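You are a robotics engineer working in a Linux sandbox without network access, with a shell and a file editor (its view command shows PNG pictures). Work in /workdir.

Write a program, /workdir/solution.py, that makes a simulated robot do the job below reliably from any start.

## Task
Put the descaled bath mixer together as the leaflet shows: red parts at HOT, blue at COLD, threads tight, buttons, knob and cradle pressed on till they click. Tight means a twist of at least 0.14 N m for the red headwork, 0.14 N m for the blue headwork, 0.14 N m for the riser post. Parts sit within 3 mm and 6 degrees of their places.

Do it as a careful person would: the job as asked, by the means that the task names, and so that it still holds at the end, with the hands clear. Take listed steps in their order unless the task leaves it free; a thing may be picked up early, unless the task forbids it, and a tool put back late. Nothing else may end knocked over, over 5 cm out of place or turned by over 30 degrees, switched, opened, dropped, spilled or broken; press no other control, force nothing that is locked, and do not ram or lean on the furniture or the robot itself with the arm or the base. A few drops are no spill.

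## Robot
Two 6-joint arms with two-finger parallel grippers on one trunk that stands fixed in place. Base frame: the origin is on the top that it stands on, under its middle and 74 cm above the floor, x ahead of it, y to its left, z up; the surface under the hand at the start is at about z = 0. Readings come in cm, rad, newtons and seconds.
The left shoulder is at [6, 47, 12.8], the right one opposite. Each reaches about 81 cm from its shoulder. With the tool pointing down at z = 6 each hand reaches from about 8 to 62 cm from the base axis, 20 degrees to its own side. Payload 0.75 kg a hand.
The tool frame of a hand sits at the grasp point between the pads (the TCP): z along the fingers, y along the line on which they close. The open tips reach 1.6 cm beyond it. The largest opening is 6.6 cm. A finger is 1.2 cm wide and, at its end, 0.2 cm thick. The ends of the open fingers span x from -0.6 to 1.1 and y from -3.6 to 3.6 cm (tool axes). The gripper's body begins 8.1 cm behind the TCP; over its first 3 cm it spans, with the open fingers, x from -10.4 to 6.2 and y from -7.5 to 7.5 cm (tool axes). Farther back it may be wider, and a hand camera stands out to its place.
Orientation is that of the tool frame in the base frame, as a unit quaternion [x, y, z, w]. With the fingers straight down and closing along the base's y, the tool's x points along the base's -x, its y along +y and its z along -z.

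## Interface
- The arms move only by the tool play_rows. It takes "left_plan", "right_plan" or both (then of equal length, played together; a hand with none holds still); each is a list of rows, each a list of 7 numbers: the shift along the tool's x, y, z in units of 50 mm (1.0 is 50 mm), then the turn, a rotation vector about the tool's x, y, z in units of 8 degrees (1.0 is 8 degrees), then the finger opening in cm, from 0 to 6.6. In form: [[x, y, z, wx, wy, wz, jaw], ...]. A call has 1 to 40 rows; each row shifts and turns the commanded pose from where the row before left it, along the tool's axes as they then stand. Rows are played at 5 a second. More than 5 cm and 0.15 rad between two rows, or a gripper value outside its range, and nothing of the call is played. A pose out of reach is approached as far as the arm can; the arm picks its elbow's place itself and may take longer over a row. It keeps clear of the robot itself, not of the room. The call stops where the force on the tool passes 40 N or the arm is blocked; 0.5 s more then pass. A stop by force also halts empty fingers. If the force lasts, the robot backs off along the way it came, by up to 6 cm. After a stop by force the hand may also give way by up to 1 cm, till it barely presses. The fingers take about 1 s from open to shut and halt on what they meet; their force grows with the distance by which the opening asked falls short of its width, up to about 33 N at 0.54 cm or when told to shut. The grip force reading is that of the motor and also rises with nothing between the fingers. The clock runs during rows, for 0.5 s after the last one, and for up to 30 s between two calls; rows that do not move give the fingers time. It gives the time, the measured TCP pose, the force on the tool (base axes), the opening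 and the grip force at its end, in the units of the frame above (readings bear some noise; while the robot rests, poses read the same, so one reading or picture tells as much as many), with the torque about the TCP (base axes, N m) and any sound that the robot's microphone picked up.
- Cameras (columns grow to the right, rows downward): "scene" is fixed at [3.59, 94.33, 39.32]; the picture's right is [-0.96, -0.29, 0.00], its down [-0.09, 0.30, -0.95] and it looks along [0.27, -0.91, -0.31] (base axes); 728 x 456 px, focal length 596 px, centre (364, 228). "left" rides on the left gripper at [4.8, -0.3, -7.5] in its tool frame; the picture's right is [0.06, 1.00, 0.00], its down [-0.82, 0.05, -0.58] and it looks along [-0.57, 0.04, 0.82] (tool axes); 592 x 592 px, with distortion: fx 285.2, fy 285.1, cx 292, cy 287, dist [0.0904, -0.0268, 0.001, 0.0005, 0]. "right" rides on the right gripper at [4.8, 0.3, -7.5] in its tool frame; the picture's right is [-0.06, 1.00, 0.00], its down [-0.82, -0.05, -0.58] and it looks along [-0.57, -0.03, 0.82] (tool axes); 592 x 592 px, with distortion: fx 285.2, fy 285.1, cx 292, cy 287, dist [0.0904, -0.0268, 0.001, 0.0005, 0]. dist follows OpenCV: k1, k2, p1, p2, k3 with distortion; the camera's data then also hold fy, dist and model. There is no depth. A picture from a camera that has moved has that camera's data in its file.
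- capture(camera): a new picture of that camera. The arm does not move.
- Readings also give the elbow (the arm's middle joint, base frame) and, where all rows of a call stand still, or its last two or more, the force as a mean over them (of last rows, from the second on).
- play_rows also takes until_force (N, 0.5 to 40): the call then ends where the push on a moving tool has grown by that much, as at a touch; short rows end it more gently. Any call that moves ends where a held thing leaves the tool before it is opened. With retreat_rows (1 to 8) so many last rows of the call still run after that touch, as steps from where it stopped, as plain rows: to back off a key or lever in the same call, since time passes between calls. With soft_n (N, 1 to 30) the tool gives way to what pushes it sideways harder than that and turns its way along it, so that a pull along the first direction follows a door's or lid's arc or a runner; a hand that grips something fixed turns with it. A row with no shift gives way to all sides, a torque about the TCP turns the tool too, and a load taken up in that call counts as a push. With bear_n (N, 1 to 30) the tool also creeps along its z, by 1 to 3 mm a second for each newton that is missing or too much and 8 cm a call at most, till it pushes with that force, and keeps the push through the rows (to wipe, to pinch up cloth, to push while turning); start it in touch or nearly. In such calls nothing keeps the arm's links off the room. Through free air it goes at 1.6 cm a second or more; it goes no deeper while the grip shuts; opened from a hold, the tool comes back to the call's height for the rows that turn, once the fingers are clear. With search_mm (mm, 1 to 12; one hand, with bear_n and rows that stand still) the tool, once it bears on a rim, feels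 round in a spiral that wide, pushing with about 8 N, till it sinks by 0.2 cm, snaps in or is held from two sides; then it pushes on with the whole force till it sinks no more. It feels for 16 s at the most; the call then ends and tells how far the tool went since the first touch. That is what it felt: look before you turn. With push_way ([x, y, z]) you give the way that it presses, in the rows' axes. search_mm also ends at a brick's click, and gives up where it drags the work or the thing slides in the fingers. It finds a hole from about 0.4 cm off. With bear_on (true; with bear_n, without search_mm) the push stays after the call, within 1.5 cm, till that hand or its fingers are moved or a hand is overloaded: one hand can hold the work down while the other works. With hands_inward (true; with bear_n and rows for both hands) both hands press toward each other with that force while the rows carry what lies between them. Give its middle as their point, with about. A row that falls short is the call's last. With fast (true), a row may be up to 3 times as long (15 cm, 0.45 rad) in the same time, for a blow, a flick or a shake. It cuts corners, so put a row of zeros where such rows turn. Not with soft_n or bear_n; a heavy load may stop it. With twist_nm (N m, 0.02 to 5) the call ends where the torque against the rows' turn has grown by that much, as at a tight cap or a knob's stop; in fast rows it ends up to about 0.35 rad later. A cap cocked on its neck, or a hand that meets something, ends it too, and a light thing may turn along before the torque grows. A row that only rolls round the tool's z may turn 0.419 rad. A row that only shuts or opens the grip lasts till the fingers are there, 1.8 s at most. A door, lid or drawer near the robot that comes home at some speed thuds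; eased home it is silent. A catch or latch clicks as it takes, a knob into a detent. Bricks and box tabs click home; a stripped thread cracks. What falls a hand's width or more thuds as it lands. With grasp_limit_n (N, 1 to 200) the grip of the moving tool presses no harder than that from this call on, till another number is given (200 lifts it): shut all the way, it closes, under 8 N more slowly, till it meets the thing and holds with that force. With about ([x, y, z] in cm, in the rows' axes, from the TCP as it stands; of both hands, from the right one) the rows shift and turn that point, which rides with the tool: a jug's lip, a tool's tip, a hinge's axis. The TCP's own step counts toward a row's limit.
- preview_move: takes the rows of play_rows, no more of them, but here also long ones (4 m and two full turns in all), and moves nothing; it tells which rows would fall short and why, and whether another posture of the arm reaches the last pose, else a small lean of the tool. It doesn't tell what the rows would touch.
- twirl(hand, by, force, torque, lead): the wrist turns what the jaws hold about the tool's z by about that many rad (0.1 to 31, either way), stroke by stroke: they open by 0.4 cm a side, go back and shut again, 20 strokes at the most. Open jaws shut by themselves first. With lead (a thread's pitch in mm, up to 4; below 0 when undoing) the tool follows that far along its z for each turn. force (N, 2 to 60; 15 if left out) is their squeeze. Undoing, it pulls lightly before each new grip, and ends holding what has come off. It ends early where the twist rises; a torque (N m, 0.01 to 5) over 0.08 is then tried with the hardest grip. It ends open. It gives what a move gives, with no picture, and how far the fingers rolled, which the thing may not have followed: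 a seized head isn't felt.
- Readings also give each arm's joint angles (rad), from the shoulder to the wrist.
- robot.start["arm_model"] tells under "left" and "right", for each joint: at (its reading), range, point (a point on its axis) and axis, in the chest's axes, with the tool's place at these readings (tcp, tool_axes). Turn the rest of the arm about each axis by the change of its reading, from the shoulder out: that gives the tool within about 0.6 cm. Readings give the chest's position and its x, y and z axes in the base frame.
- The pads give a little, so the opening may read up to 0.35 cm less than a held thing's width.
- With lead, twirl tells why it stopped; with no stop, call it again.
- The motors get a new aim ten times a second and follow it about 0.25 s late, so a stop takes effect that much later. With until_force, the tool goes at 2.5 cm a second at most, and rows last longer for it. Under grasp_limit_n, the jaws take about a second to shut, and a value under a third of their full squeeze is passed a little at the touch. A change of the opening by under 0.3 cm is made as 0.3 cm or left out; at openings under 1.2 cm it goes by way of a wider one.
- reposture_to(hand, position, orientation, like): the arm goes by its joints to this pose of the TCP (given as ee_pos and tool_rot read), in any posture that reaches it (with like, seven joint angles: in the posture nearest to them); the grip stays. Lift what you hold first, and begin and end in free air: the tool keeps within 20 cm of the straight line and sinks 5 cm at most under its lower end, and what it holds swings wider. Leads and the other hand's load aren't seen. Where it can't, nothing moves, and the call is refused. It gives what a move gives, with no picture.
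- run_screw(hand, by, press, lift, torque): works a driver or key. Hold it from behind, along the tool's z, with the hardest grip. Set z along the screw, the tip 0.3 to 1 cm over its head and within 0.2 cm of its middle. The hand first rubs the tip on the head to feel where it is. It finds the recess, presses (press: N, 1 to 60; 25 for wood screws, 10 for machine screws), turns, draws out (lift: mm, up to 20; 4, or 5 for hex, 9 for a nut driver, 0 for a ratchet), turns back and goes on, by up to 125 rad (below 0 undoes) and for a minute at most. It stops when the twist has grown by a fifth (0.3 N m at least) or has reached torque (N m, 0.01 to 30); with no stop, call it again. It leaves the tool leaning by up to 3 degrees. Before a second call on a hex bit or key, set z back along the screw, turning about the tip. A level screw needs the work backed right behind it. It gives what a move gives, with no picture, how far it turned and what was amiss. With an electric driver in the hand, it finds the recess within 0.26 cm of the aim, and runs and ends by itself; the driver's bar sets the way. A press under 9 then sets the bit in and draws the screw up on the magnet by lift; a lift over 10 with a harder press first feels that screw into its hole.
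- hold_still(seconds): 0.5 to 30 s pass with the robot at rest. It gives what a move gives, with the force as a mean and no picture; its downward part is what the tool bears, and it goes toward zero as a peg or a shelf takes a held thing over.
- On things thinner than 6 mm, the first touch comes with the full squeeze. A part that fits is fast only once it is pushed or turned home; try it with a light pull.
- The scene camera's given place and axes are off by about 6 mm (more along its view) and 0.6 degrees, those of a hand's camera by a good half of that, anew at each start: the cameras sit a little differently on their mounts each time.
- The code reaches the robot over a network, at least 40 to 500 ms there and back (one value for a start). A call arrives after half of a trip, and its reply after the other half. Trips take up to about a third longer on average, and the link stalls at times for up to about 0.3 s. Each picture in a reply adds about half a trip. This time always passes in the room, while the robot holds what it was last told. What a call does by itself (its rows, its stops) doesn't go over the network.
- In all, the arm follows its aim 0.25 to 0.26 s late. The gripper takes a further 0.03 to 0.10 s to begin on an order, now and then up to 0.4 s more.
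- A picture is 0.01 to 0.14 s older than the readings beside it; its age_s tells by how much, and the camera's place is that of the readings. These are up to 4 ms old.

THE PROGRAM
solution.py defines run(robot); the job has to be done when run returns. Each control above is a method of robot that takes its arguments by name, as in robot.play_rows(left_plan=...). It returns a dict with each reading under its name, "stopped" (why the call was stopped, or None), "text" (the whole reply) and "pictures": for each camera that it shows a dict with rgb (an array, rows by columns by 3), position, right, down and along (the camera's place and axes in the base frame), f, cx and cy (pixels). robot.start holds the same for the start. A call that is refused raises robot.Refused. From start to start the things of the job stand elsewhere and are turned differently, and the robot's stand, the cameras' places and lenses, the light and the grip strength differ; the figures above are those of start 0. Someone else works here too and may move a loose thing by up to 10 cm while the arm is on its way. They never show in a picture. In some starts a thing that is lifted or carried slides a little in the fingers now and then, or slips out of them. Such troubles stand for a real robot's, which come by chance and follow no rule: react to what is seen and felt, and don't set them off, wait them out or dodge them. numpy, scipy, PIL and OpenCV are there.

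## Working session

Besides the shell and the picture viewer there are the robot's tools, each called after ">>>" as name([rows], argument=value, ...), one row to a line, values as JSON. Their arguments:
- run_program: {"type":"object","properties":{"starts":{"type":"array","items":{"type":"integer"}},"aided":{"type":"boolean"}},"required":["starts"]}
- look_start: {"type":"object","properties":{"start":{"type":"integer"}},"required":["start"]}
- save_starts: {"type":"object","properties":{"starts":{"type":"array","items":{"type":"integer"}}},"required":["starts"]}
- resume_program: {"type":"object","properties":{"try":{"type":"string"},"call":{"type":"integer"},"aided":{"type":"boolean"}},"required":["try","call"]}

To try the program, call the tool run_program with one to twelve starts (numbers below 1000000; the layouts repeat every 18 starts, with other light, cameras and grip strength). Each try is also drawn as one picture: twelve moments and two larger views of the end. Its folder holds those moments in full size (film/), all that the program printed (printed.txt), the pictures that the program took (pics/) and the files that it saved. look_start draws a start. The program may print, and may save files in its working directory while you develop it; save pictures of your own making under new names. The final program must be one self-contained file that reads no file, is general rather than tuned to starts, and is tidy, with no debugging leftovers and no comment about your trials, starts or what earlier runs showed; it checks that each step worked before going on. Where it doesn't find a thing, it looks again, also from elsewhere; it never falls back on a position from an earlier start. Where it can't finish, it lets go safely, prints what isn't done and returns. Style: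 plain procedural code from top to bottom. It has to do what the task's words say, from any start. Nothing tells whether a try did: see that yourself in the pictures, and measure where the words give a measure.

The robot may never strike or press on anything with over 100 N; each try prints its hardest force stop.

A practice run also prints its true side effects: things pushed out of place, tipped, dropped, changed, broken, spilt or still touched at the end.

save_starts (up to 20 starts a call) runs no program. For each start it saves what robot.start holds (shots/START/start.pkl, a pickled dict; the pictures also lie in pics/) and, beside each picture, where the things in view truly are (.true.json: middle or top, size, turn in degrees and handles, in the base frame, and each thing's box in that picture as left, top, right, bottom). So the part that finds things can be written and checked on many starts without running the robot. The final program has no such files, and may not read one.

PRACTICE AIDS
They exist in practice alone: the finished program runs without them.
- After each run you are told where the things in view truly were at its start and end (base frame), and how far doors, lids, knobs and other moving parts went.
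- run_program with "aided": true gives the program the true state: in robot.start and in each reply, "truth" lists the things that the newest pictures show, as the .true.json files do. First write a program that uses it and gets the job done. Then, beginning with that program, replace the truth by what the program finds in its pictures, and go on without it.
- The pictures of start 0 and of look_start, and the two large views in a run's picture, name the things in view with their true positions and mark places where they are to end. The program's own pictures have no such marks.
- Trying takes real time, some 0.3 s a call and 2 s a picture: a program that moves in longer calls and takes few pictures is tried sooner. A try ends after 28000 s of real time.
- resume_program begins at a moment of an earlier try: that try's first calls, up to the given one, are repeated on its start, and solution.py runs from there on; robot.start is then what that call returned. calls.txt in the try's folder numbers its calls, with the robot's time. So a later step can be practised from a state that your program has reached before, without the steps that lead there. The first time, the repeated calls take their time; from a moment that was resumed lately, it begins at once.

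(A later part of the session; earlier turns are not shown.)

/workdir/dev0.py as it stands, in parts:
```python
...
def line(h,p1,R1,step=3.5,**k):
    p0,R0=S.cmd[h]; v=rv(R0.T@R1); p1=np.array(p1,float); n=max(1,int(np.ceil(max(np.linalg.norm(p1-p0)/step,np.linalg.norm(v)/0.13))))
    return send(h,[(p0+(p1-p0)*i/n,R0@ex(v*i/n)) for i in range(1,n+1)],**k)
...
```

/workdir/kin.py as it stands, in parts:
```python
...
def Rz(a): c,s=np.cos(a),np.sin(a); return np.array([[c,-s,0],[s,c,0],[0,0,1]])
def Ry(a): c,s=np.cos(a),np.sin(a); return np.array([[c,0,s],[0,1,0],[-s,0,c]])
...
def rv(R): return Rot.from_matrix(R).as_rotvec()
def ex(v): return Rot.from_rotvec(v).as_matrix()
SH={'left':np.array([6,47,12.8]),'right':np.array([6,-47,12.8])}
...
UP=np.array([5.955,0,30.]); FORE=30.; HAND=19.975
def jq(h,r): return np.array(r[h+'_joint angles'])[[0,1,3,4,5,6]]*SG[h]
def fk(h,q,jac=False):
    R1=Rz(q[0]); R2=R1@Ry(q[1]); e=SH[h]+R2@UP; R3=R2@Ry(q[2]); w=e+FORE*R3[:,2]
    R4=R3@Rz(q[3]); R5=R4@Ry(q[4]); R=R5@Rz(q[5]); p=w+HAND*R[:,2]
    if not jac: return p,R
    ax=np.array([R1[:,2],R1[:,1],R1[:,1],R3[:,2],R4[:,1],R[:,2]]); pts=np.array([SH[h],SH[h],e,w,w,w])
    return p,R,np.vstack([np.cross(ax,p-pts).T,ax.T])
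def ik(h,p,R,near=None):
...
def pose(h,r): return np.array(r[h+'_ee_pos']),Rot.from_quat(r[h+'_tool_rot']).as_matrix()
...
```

View /workdir/v/a.png

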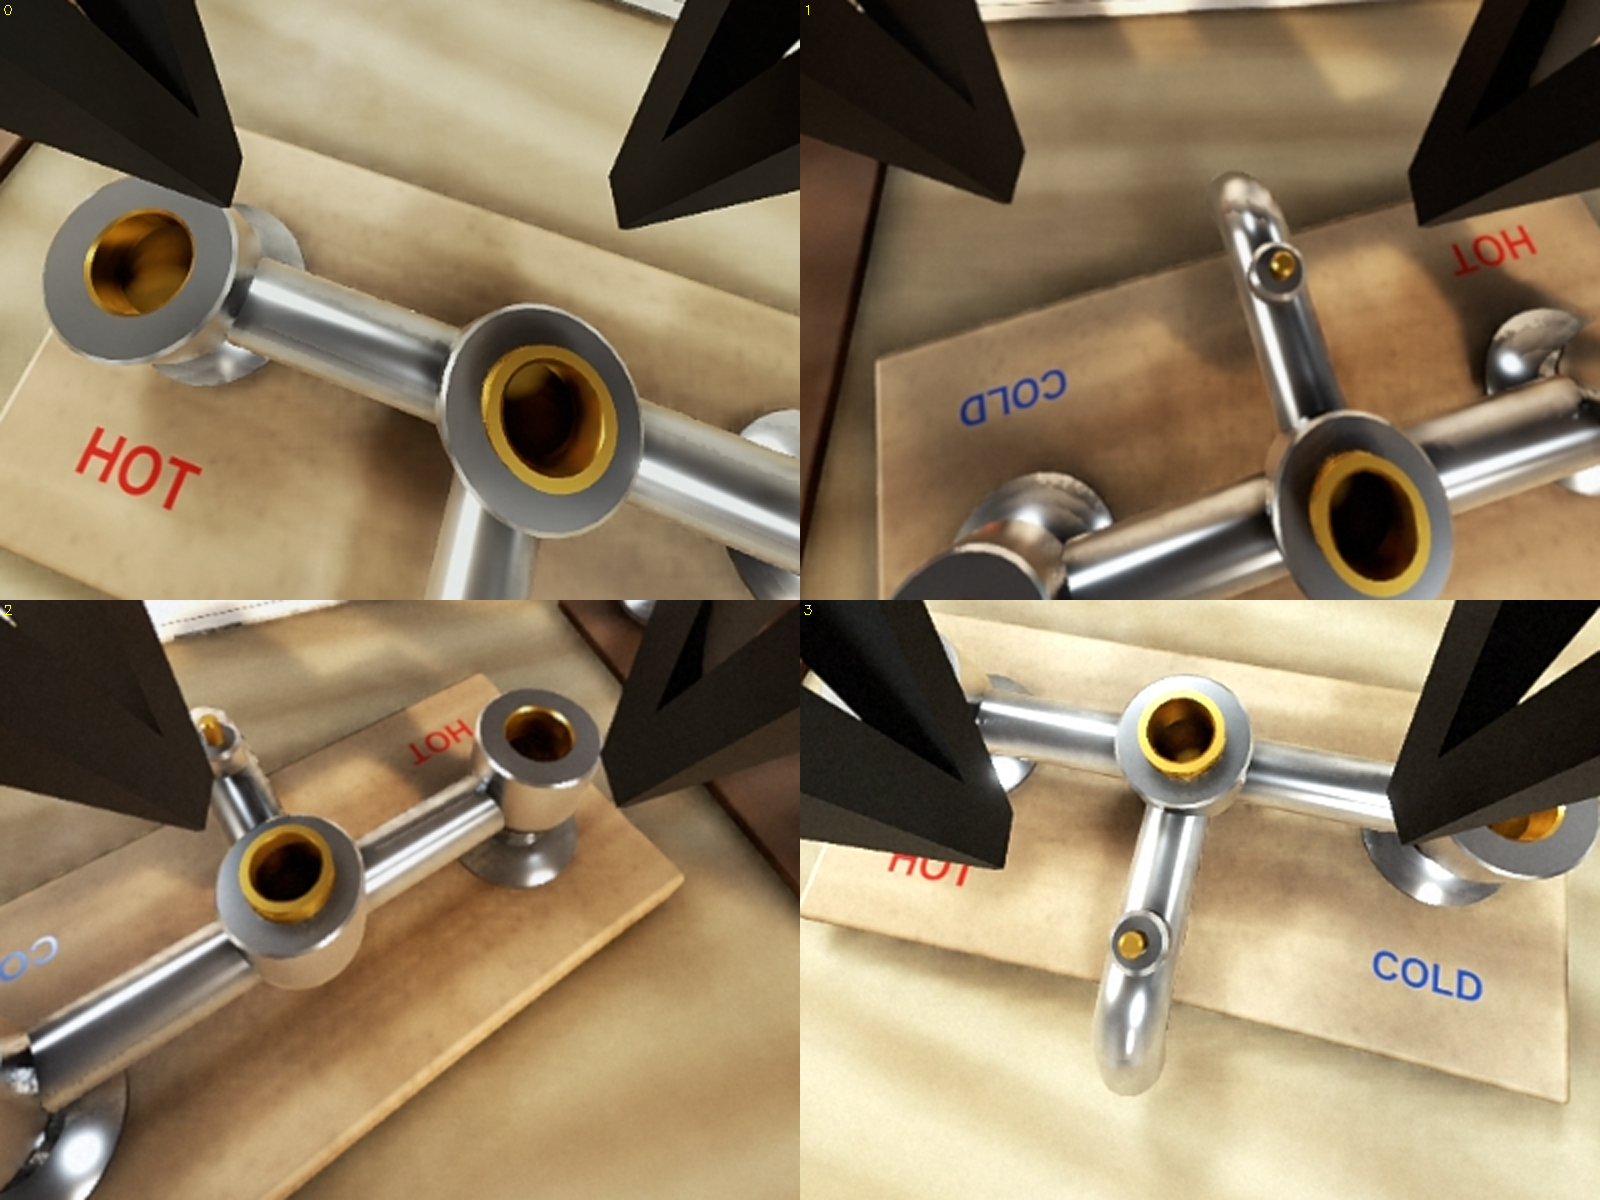

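```bash
cd /workdir; cat > sfm.py <<'E'
import pickle,cv2,sys,time
from kin import *
cv2.setNumThreads(1)
def load(run):
    V=[]
    for d in pickle.load(open(f'runs/{run}/log.pkl','rb')):
        if d['kind']=='pic':
            c=d['cam']; h=d['h']
            V.append(dict(h=h,cam=c,im=cv2.imread(f'runs/{run}/'+d['file']),C=np.array(c['position']),R=np.array([c['right'],c['down'],c['along']]).T,q=jq(h,d['state']),pose=pose(h,d['state']),qc=ik(h,*d['cmd'][h]),d=d))
            V[-1]['R']=Rot.from_matrix(V[-1]['R']).as_matrix()
    return V
def K(c): return np.array([[c['f'],0,c['cx']],[0,c['fy'],c['cy']],[0,0,1]])
def feats(v):
    g=cv2.cvtColor(v['im'],cv2.COLOR_BGR2GRAY); m=np.full(g.shape,255,np.uint8)
    cv2.fillPoly(m,[np.array([[0,225],[215,195],[215,260],[70,592],[0,592]]),np.array([[592,225],[368,195],[368,260],[500,592],[592,592]])],0)
    k,d=cv2.SIFT_create(1500,contrastThreshold=0.012).detectAndCompute(g,m)
    d=np.sqrt(d/d.sum(1,keepdims=True)); u=np.array([a.pt for a in k])-0.25
    v['x']=cv2.undistortPoints(u[:,None],K(v['cam']),v['cam']['dist'])[:,0]; v['des']=d; v['u']=u
def rays(v,i): x=np.c_[v['x'][i],np.ones(len(i))]; x=x@v['R'].T; return x/np.linalg.norm(x,axis=1)[:,None]
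def match(V):
    M={}
    for a in range(len(V)):
        for b in range(a):
            s=V[a]['des']@V[b]['des'].T; j=s.argmax(1); i=np.arange(len(j)); best=s[i,j].copy(); mut=s.argmax(0)[j]==i; s[i,j]=0
            ok=mut&(np.sqrt(np.maximum(1-best,0))<0.8*np.sqrt(1-s.max(1))); M[a,b]=(i[ok],j[ok])
    return M
def epi(V,a,b,i,j):
    ra,rb=rays(V[a],i),rays(V[b],j); t=V[a]['C']-V[b]['C']; t/=np.linalg.norm(t)
    na,nb=np.cross(ra,t),np.cross(rb,t); e=(na*rb).sum(1)/np.sqrt((na**2).sum(1)+(nb**2).sum(1))
    front=(rb@t-ra@t)>-0.15
    return e,front&((na*nb).sum(1)>0)
def tracks(V,M,tol,ransac):
    par={}
    def find(x):
        while par.setdefault(x,x)!=x: x=par[x]
        return x
    for (a,b),(i,j) in M.items():
        if len(i)<3: continue
        e,f=epi(V,a,b,i,j); ok=(abs(e)<tol)&f; i,j=i[ok],j[ok]
        if ransac:
            if len(i)<15: continue
            E,m=cv2.findEssentialMat(V[a]['x'][i],V[b]['x'][j],np.eye(3),cv2.RANSAC,0.999,1.0/285)
            if m is None or m.sum()<14: continue
            i,j=i[m[:,0]>0],j[m[:,0]>0]
        for p,q in zip(i,j): par[find((a,p))]=find((b,q))
    T={}
    for x in list(par): T.setdefault(find(x),[]).append(x)
    return [t for t in T.values() if len(t)>=3 and len({a for a,_ in t})==len(t)]
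def ba(V,T,iters=25):
    vi=np.array([a for t in T for a,_ in t]); pi=np.array([k for k,t in enumerate(T) for _ in t]); x=np.array([V[a]['x'][i] for t in T for a,i in t])
    n=len(V); m=len(T); O=np.array([30,0,20.])
    X=np.zeros((m,4))
    for k,t in enumerate(T):
        r=np.array([rays(V[a],[i])[0] for a,i in t]); C=np.array([V[a]['C'] for a,_ in t]); best=None
        for dd in (8,12,17,25,35,50,80,150,400):
            P=C[0]+r[0]*dd; w=P-C; e=np.linalg.norm(w/np.linalg.norm(w,axis=1)[:,None]-r,axis=1).sum()
            if best is None or e<best[0]: best=(e,P)
        X[k]=np.r_[(best[1]-O)/30,1]
    X/=np.linalg.norm(X,axis=1)[:,None]
    for it in range(iters):
        R=np.array([v['R'] for v in V])[vi]; C=(np.array([v['C'] for v in V])[vi]-O)/30; Xp=X[pi]
        w=Xp[:,:3]-C*Xp[:,3:]; y=np.einsum('nji,nj->ni',R,w); y[:,2]=np.maximum(y[:,2],1e-3); r=(y[:,:2]/y[:,2:]-x)*285
        Jy=np.zeros((len(x),2,3)); Jy[:,0,0]=Jy[:,1,1]=1/y[:,2]; Jy[:,:,2]=-y[:,:2]/y[:,2:]**2; Jw=285*Jy@R.transpose(0,2,1)
        Jc=np.concatenate([-Jw*Xp[:,3,None,None]/30,np.cross(Jw,w[:,None,:])],2); Jp=np.concatenate([Jw,-Jw@C[:,:,None]],2)
        e=np.linalg.norm(r,axis=1); c=max(0.6,20*0.7**it); W=1/(1+(e/c)**2)/c**2
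        Hp=np.zeros((m,4,4)); np.add.at(Hp,pi,W[:,None,None]*Jp.transpose(0,2,1)@Jp); Hp+=1e4*X[:,:,None]*X[:,None,:]+30*np.eye(4)
        gp=np.zeros((m,4)); np.add.at(gp,pi,W[:,None]*np.einsum('nij,ni->nj',Jp,r))
        Hc=np.zeros((n,6,6)); np.add.at(Hc,vi,W[:,None,None]*Jc.transpose(0,2,1)@Jc); gc=np.zeros((n,6)); np.add.at(gc,vi,W[:,None]*np.einsum('nij,ni->nj',Jc,r))
        pw=np.array([1/1.5**2]*3+[1/0.1**2]*3)
        for k,v in enumerate(V): Hc[k]+=np.diag(pw); gc[k]+=pw*np.r_[v['C']-v['C0'],rv(v['R']@v['R0'].T)]
        B=np.zeros((n,6,m,4)); B[vi,:,pi,:]=W[:,None,None]*Jc.transpose(0,2,1)@Jp; Hi=np.linalg.inv(Hp)
        BH=np.einsum('aipj,pjk->aipk',B,Hi,optimize=True).reshape(6*n,-1); B=B.reshape(6*n,-1)
        from scipy.linalg import block_diag
        Sm=block_diag(*Hc)-BH@B.T; dc=-np.linalg.solve(Sm,gc.ravel()-BH@gp.ravel())
        dp=-np.einsum('pij,pj->pi',Hi,gp+(B.T@dc).reshape(m,4)); X+=dp; X/=np.linalg.norm(X,axis=1)[:,None]
        for v,d in zip(V,dc.reshape(n,6)): v['C']=v['C']+d[:3]; v['R']=ex(d[3:])@v['R']
    cnt=np.bincount(vi[e<1.5],minlength=n)
    print('pts',m,'obs',len(x),'inl',(e<1.5).mean(),'med',np.median(e),'min/med count',cnt.min(),np.median(cnt))
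    for v,c in zip(V,cnt): v['cnt']=c
    return X[:,:3]/X[:,3:]*30+O
if __name__=='__main__':
  for run in sys.argv[1:]:
    V=load(run); t=time.time()
    for v in V: feats(v); v['C0']=v['C'].copy(); v['R0']=v['R'].copy()
    M=match(V); print(time.time()-t)
    ba(V,tracks(V,M,0.15,True)); ba(V,tracks(V,M,0.01,False),20); X=ba(V,tracks(V,M,0.004,False),20); print(time.time()-t)
    pickle.dump([{k:v[k] for k in('h','cam','C','R','C0','R0','q','qc','pose','cnt','d')} for v in V],open(f'runs/{run}/sfm.pkl','wb'))
E
export OMP_NUM_THREADS=1; python3 sfm.py 005_start0 005_start2 006_start1 & python3 sfm.py 005_start11 006_start14; wait
```

```text
6.559024333953857
pts 1877 obs 9055 inl 0.8715626725565986 med 0.27464834694905277 min/med count 14 170.5
pts 2079 obs 9929 inl 0.827777218249572 med 0.3029031848856887 min/med count 31 184.0
pts 2002 obs 9580 inl 0.8903966597077244 med 0.27450589789951996 min/med count 32 194.5
19.320082426071167
6.353839635848999
pts 1446 obs 5857 inl 0.8919241932730066 med 0.2250733072773423 min/med count 0 102.0
pts 1719 obs 6886 inl 0.847661922741795 med 0.246008506180435 min/med count 1 117.0
pts 1632 obs 6569 inl 0.8946567209620947 med 0.23303710510557027 min/med count 0 113.0
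15.322631120681763
7.667356014251709
pts 2281 obs 10507 inl 0.8639002569715428 med 0.3039292392490273 min/med count 56 217.5
pts 2655 obs 12341 inl 0.8402074386192367 med 0.3229899826040689 min/med count 60 252.5
pts 2540 obs 11871 inl 0.8980709291550838 med 0.30023297940058413 min/med count 59 257.5
23.119168281555176
6.327001333236694
pts 2216 obs 9959 inl 0.8746862134752486 med 0.2615056640942019 min/med count 42 193.0
pts 2562 obs 11857 inl 0.8196002361474235 med 0.29365501608916567 min/med count 55 221.0
pts 2443 obs 11172 inl 0.8856963838166846 med 0.2657943783942507 min/med count 48 221.5
20.756137371063232
5.990299940109253
pts 1364 obs 5410 inl 0.9280961182994455 med 0.22285812228451718 min/med count 0 74.0
pts 1665 obs 6612 inl 0.836963097398669 med 0.26099427839341915 min/med count 2 81.0
pts 1525 obs 6063 inl 0.8974105228434768 med 0.24163893757466046 min/med count 1 78.0
13.149736166000366
```

```bash
cd /workdir
cat > errm.py <<'E'
import pickle,sys
from kin import *
from scipy.optimize import least_squares
def grav(h,q):
    R1=Rz(q[0]); R2=R1@Ry(q[1]); e=R2@UP; R3=R2@Ry(q[2]); w=e+FORE*R3[:,2]
    R4=R3@Rz(q[3]); R5=R4@Ry(q[4]); R=R5@Rz(q[5])
    ax=np.array([R1[:,2],R1[:,1],R1[:,1],R3[:,2],R4[:,1],R[:,2]]); pts=np.array([0*e,0*e,e,w,w,w])
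    M=[(0.79,R2@[0.2,0,20.7],1),(0.32,e+10.5*R3[:,2],2),(0.41,e+25*R3[:,2],3),(0.115,w+4.7*R[:,2],4),(0.6,w+R@[-1.0,0,10.],5)]
    return np.array([sum(np.cross(c-pts[j],[0,0,-9.81*m])@ax[j]/100 for m,c,l in M if l>=j) for j in range(6)])
def fit(run,sag=True,lash=True,scale=True,verbose=True):
    V=pickle.load(open(f'runs/{run}/sfm.pkl','rb'))
    L=pickle.load(open(f'runs/{run}/log.pkl','rb')); prev={}; dirs=[]; cur={}
    for d in L:
        if d['kind']=='play':
            h=d['h']; q=jq(h,d)
            if h in prev: cur[h]=np.clip(cur.get(h,0)+(q-prev[h])/0.01,-1,1)
            prev[h]=q
        else: dirs.append(cur[d['h']])
    for v,s in zip(V,dirs): v['s']=s; v['g']=grav(v['h'],v['q'])
    V=[v for v in V if v['cnt']>40]
    for v in V:
        p,R=v['pose']; v['mR']=R.T@v['R0']; v['mp']=R.T@(v['C0']-p)
    mR={h:Rot.from_matrix([v['mR'] for v in V if v['h']==h]).mean().as_matrix() for h in SH}; mp={h:np.mean([v['mp'] for v in V if v['h']==h],0) for h in SH}
    for v in V: v['q']=ik(v['h'],v['C0']-v['R0']@mR[v['h']].T@mp[v['h']],v['R0']@mR[v['h']].T)
    def res(x,raw=False):
        G=ex(x[3:6]); out=[]
        for v in V:
            h=v['h']; y=x[7:37] if h=='left' else x[37:67]
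            q=v['q']+y[:6]+y[6:12]*v['g']*sag+y[12:18]*v['s']*lash+y[24:30]*(v['q']-np.array([0,.3,1.2,0,1.6,0]))*scale
            p,R,J=fk(h,q,True); C=p+R@(mp[h]+y[18:21]); Rc=R@ex(y[21:24])@mR[h]
            e=np.r_[(G@(v['C']-[30,0,20])*(1+x[6])+[30,0,20]+x[:3]-C),rv(G@v['R']@Rc.T)]
            if raw: J=J.copy(); J[:3]+=np.cross(J[3:].T,C-p).T; out.append(np.r_[e[:3]*10,deg(e[3:]),deg(np.linalg.solve(J,e))])
            else: out.append(e/np.array([.08]*3+[.002]*3))
        if raw: return np.array(out)
        pr=np.r_[[.08]*6,[.02]*6,[.01]*6,[.3]*3,[.006]*3,[.02]*6]
        return np.r_[np.ravel(out),x[7:37]/pr,x[37:67]/pr]
    s=least_squares(res,np.zeros(67),loss='soft_l1'); x=s.x; E=res(x,True)
    print(run,'sag',sag,'lash',lash,'scale',scale,'rms mm/deg',np.sqrt((E[:,:6]**2).mean(0)),'joint deg',np.sqrt((E[:,6:]**2).mean(0)))
    if verbose:
        print('  G',x[:3],deg(x[3:6]),x[6])
        for h,y in(('L',x[7:37]),('R',x[37:67])): print('  ',h,'off',deg(y[:6]),'sag',deg(y[6:12]),'lash',deg(y[12:18]),'\n      mount',y[18:21],deg(y[21:24]),'scale',y[24:30]*100)
    return V,x,E
if __name__=='__main__':
    for run in sys.argv[1:]:
        fit(run,0,0,0,0); fit(run,1,0,0,0); fit(run,1,1,0,0); fit(run,1,1,1)
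E
export OMP_NUM_THREADS=1; python3 errm.py 005_start0 005_start2 > a.txt & python3 errm.py 005_start11 006_start1 >b.txt; wait; cat a.txt b.txt
```

```text
005_start0 sag 0 lash 0 scale 0 rms mm/deg [0.69 0.88 0.89 0.24 0.17 0.18] joint deg [0.11 0.23 0.41 0.25 0.31 0.17]
005_start0 sag 1 lash 0 scale 0 rms mm/deg [0.68 0.9  0.85 0.2  0.12 0.18] joint deg [0.11 0.23 0.4  0.19 0.29 0.17]
005_start0 sag 1 lash 1 scale 0 rms mm/deg [0.63 0.63 0.73 0.16 0.1  0.15] joint deg [0.08 0.19 0.34 0.15 0.25 0.14]
005_start0 sag 1 lash 1 scale 1 rms mm/deg [0.56 0.63 0.73 0.16 0.1  0.14] joint deg [0.08 0.19 0.34 0.15 0.25 0.14]
  G [ 0.54 -0.64 -0.28] [-2.22 -3.06  3.96] -0.03506009361188417
   L off [-1.27  0.63 -0.07  0.22 -2.3  -6.32] sag [-0.   -0.01 -0.2  -1.08  0.22  0.  ] lash [-0.06 -0.07 -0.12 -0.12 -0.09 -0.17] 
      mount [-0.42 -0.02  0.39] [ 0.11 -0.28 -0.02] scale [-1.37 -0.67 -0.24 -2.38 -0.09 -0.03]
   R off [ 2.18  2.14 -2.22 -6.91 -0.57 -2.76] sag [ 0.   -0.18  0.45 -0.01  0.6  -0.01] lash [-0.08 -0.11 -0.18 -0.1  -0.09 -0.11] 
      mount [ 0.19  0.03 -0.28] [-0.24  0.11 -0.01] scale [-0.45  0.91 -0.2  -0.49  0.34  0.04]
005_start2 sag 0 lash 0 scale 0 rms mm/deg [0.38 0.39 0.49 0.07 0.11 0.03] joint deg [0.05 0.19 0.31 0.08 0.21 0.07]
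005_start2 sag 1 lash 0 scale 0 rms mm/deg [0.38 0.39 0.48 0.06 0.1  0.03] joint deg [0.04 0.19 0.31 0.07 0.21 0.07]
005_start2 sag 1 lash 1 scale 0 rms mm/deg [0.38 0.4  0.49 0.05 0.1  0.03] joint deg [0.04 0.19 0.31 0.07 0.21 0.07]
005_start2 sag 1 lash 1 scale 1 rms mm/deg [0.37 0.4  0.48 0.05 0.09 0.03] joint deg [0.04 0.18 0.31 0.06 0.2  0.07]
  G [ 0.05 -0.04 -0.18] [-0.59  0.25  0.22] -0.009420754750100109
   L off [ 0.5  -0.02  0.94 -1.65 -1.01 -0.69] sag [ 0.   -0.03 -0.24  0.31 -0.28 -0.01] lash [-0.01 -0.01 -0.02 -0.01 -0.02 -0.01] 
      mount [0.05 0.24 0.32] [-0.01  0.03 -0.02] scale [ 0.23 -0.08 -0.35  0.69 -0.36  0.04]
   R off [ 0.05 -0.31  0.79 -0.22 -0.43  0.14] sag [-0.    0.09 -0.29 -0.46 -0.15  0.  ] lash [ 0.01 -0.01  0.02  0.    0.05  0.  ] 
      mount [-0.04  0.09  0.18] [ 0.08 -0.09 -0.01] scale [-0.09 -1.02 -0.26 -0.13 -0.32 -0.  ]
005_start11 sag 0 lash 0 scale 0 rms mm/deg [0.46 0.37 0.56 0.08 0.07 0.06] joint deg [0.08 0.15 0.32 0.11 0.21 0.09]
005_start11 sag 1 lash 0 scale 0 rms mm/deg [0.5  0.37 0.41 0.06 0.07 0.05] joint deg [0.08 0.15 0.3  0.09 0.19 0.09]
005_start11 sag 1 lash 1 scale 0 rms mm/deg [0.46 0.34 0.36 0.06 0.07 0.05] joint deg [0.07 0.13 0.26 0.09 0.17 0.09]
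005_start11 sag 1 lash 1 scale 1 rms mm/deg [0.35 0.34 0.31 0.05 0.06 0.05] joint deg [0.06 0.11 0.21 0.08 0.13 0.09]
  G [0.27 0.01 0.48] [-0.5   1.14  3.15] -0.006069098340887774
   L off [ 0.99 -0.48  0.53 -2.85 -1.79 -1.8 ] sag [ 0.    0.02 -0.21 -0.71 -0.49  0.01] lash [-0.   -0.02 -0.05  0.   -0.04  0.01] 
      mount [0.26 0.41 0.01] [-0.16 -0.09 -0.04] scale [ 0.43 -0.06 -0.31 -1.37 -0.81  0.01]
   R off [-1.85 -0.54  0.    2.54 -0.8  -6.53] sag [-0.    0.04 -0.02 -0.62  0.17  0.  ] lash [-0.01 -0.02 -0.06 -0.02 -0.05 -0.06] 
      mount [-0.39 -0.03 -0.29] [ 0.2  -0.34 -0.02] scale [ 1.09 -0.19 -0.11 -0.05 -0.21  0.02]
006_start1 sag 0 lash 0 scale 0 rms mm/deg [1.99 1.46 1.97 0.16 0.31 0.3 ] joint deg [0.29 0.41 0.47 0.51 0.55 0.52]
006_start1 sag 1 lash 0 scale 0 rms mm/deg [1.89 1.4  1.97 0.17 0.29 0.29] joint deg [0.28 0.39 0.44 0.51 0.51 0.52]
006_start1 sag 1 lash 1 scale 0 rms mm/deg [1.78 1.41 1.9  0.15 0.27 0.31] joint deg [0.27 0.38 0.45 0.49 0.51 0.51]
006_start1 sag 1 lash 1 scale 1 rms mm/deg [1.42 1.39 1.96 0.14 0.27 0.3 ] joint deg [0.27 0.32 0.41 0.5  0.53 0.54]
  G [-0.06 -0.11  0.84] [0.03 0.59 0.31] -0.009173140272795196
   L off [ 0.42 -0.11  0.64 -5.23 -0.49 -1.37] sag [-0.    0.03 -0.42 -0.5  -0.68 -0.01] lash [-0.12 -0.    0.01  0.01  0.01 -0.24] 
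      mount [-0.81 -0.31 -0.84] [ 0.15 -0.06  0.02] scale [-0.05  0.17  0.7   0.37 -0.84  0.23]
   R off [-0.31  0.06  1.59 -0.26 -1.87  2.72] sag [-0.   -0.39  0.14  0.51 -1.59 -0.01] lash [ 0.01  0.    0.02  0.13  0.03 -0.21] 
      mount [-0.1   0.18 -0.07] [-0.15 -0.38 -0.  ] scale [ 0.4   1.72 -2.14  0.26 -1.58  0.07]
```

```bash
cd /workdir
cat > fr.py <<'E'
import pickle,cv2
from kin import *
from errm import grav
img=np.full((2*330,6*280,3),255,np.uint8)
for row,run in enumerate(('006_start1','006_start14')):
  L=pickle.load(open(f'runs/{run}/log.pkl','rb')); prev={}; k=0; A=[]
  for d in L:
    if d['kind']=='play':
        h=d['h']; qc=ik(h,*d['cmd'][h]); q=ik(h,*pose(h,d)); k+=1
        if qc is None or q is None: continue
        if h in prev:
            A.append(np.r_[h=='left',(qc-q)*1000,(q-prev[h])*1000,grav(h,q)])
            for j in range(6):
                dq=q[j]-prev[h][j]; col=(0,0,255) if dq>0.005 else (255,0,0) if dq<-0.005 else (0,200,0)
                cv2.circle(img,(int(j*280+k*1.5),int(row*330+165-(qc-q)[j]*3500)),2,col,-1)
        prev[h]=q
  A=np.array(A)
  for j in range(6):
    for y in range(-40,41,10): cv2.line(img,(j*280,int(row*330+165-y*3.5)),(j*280+270,int(row*330+165-y*3.5)),(200,200,200) if y else (0,0,0))
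  for hh in (1,0):
    for j in range(6):
        B=A[(A[:,0]==hh)&(abs(A[:,7+j])>10)]; s=np.sign(B[:,7+j]); g=B[:,13+j]; X=np.c_[s*0+1,s,g,s*abs(g)]
        c=np.linalg.solve(X.T@X+np.diag([0,0,.05,.05]),X.T@B[:,1+j]); print(run,hh,j,c,'res',(X@c-B[:,1+j]).std().round(1),'g',g.min().round(1),g.max().round(1))
cv2.imwrite('v/a.png',img)
E
python3 fr.py
```

```text
006_start1 1 0 [-0.81  0.49  0.    0.  ] res 5.2 g 0.0 0.0
006_start1 1 1 [ 7.91  9.67 -2.6   1.73] res 4.5 g 0.7 5.7
006_start1 1 2 [19.89 -7.27 -7.37  5.54] res 3.9 g 2.4 3.6
006_start1 1 3 [ 2.02  2.99 22.18  1.21] res 5.2 g -0.4 0.4
006_start1 1 4 [1.72 6.64 6.01 2.43] res 4.8 g -0.3 0.2
006_start1 1 5 [-1.54  4.52  0.44 -0.37] res 7.6 g -0.0 0.0
006_start1 0 0 [2.26 1.35 0.   0.  ] res 5.7 g 0.0 0.0
006_start1 0 1 [11.61  8.58 -2.77  1.5 ] res 3.4 g 0.7 6.6
006_start1 0 2 [26.96 -9.66 -9.46  5.46] res 4.6 g 2.5 3.7
006_start1 0 3 [-5.6   0.44 22.64 12.35] res 4.6 g -0.4 0.4
006_start1 0 4 [ 2.32  7.58 10.11 -4.35] res 3.9 g -0.3 0.3
006_start1 0 5 [-0.87  3.62  0.39 -0.3 ] res 8.9 g -0.0 0.0
006_start14 1 0 [-0.78  1.33  0.    0.  ] res 4.6 g 0.0 0.0
006_start14 1 1 [ 7.98  8.92 -3.02  1.67] res 3.9 g 0.7 7.3
006_start14 1 2 [15.55 14.32 -5.2  -1.5 ] res 6.0 g 2.4 3.6
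006_start14 1 3 [ 2.09  2.29 17.79  5.96] res 6.6 g -0.4 0.3
006_start14 1 4 [1.33 6.32 2.47 6.88] res 4.8 g -0.4 0.3
006_start14 1 5 [ 1.67  3.36  0.76 -0.27] res 6.7 g -0.0 0.0
006_start14 0 0 [3.7  0.83 0.   0.  ] res 5.6 g 0.0 0.0
006_start14 0 1 [12.31 10.04 -3.05  1.87] res 3.6 g 0.7 5.7
006_start14 0 2 [25.9   1.59 -9.74  2.46] res 3.9 g 2.6 3.7
006_start14 0 3 [-7.5   3.47 34.36  1.76] res 7.1 g -0.3 0.3
006_start14 0 4 [ 3.4   7.92 -3.4  -0.89] res 4.9 g -0.2 0.3
006_start14 0 5 [5.17 4.48 2.73 1.55] res 10.5 g -0.0 0.0
```

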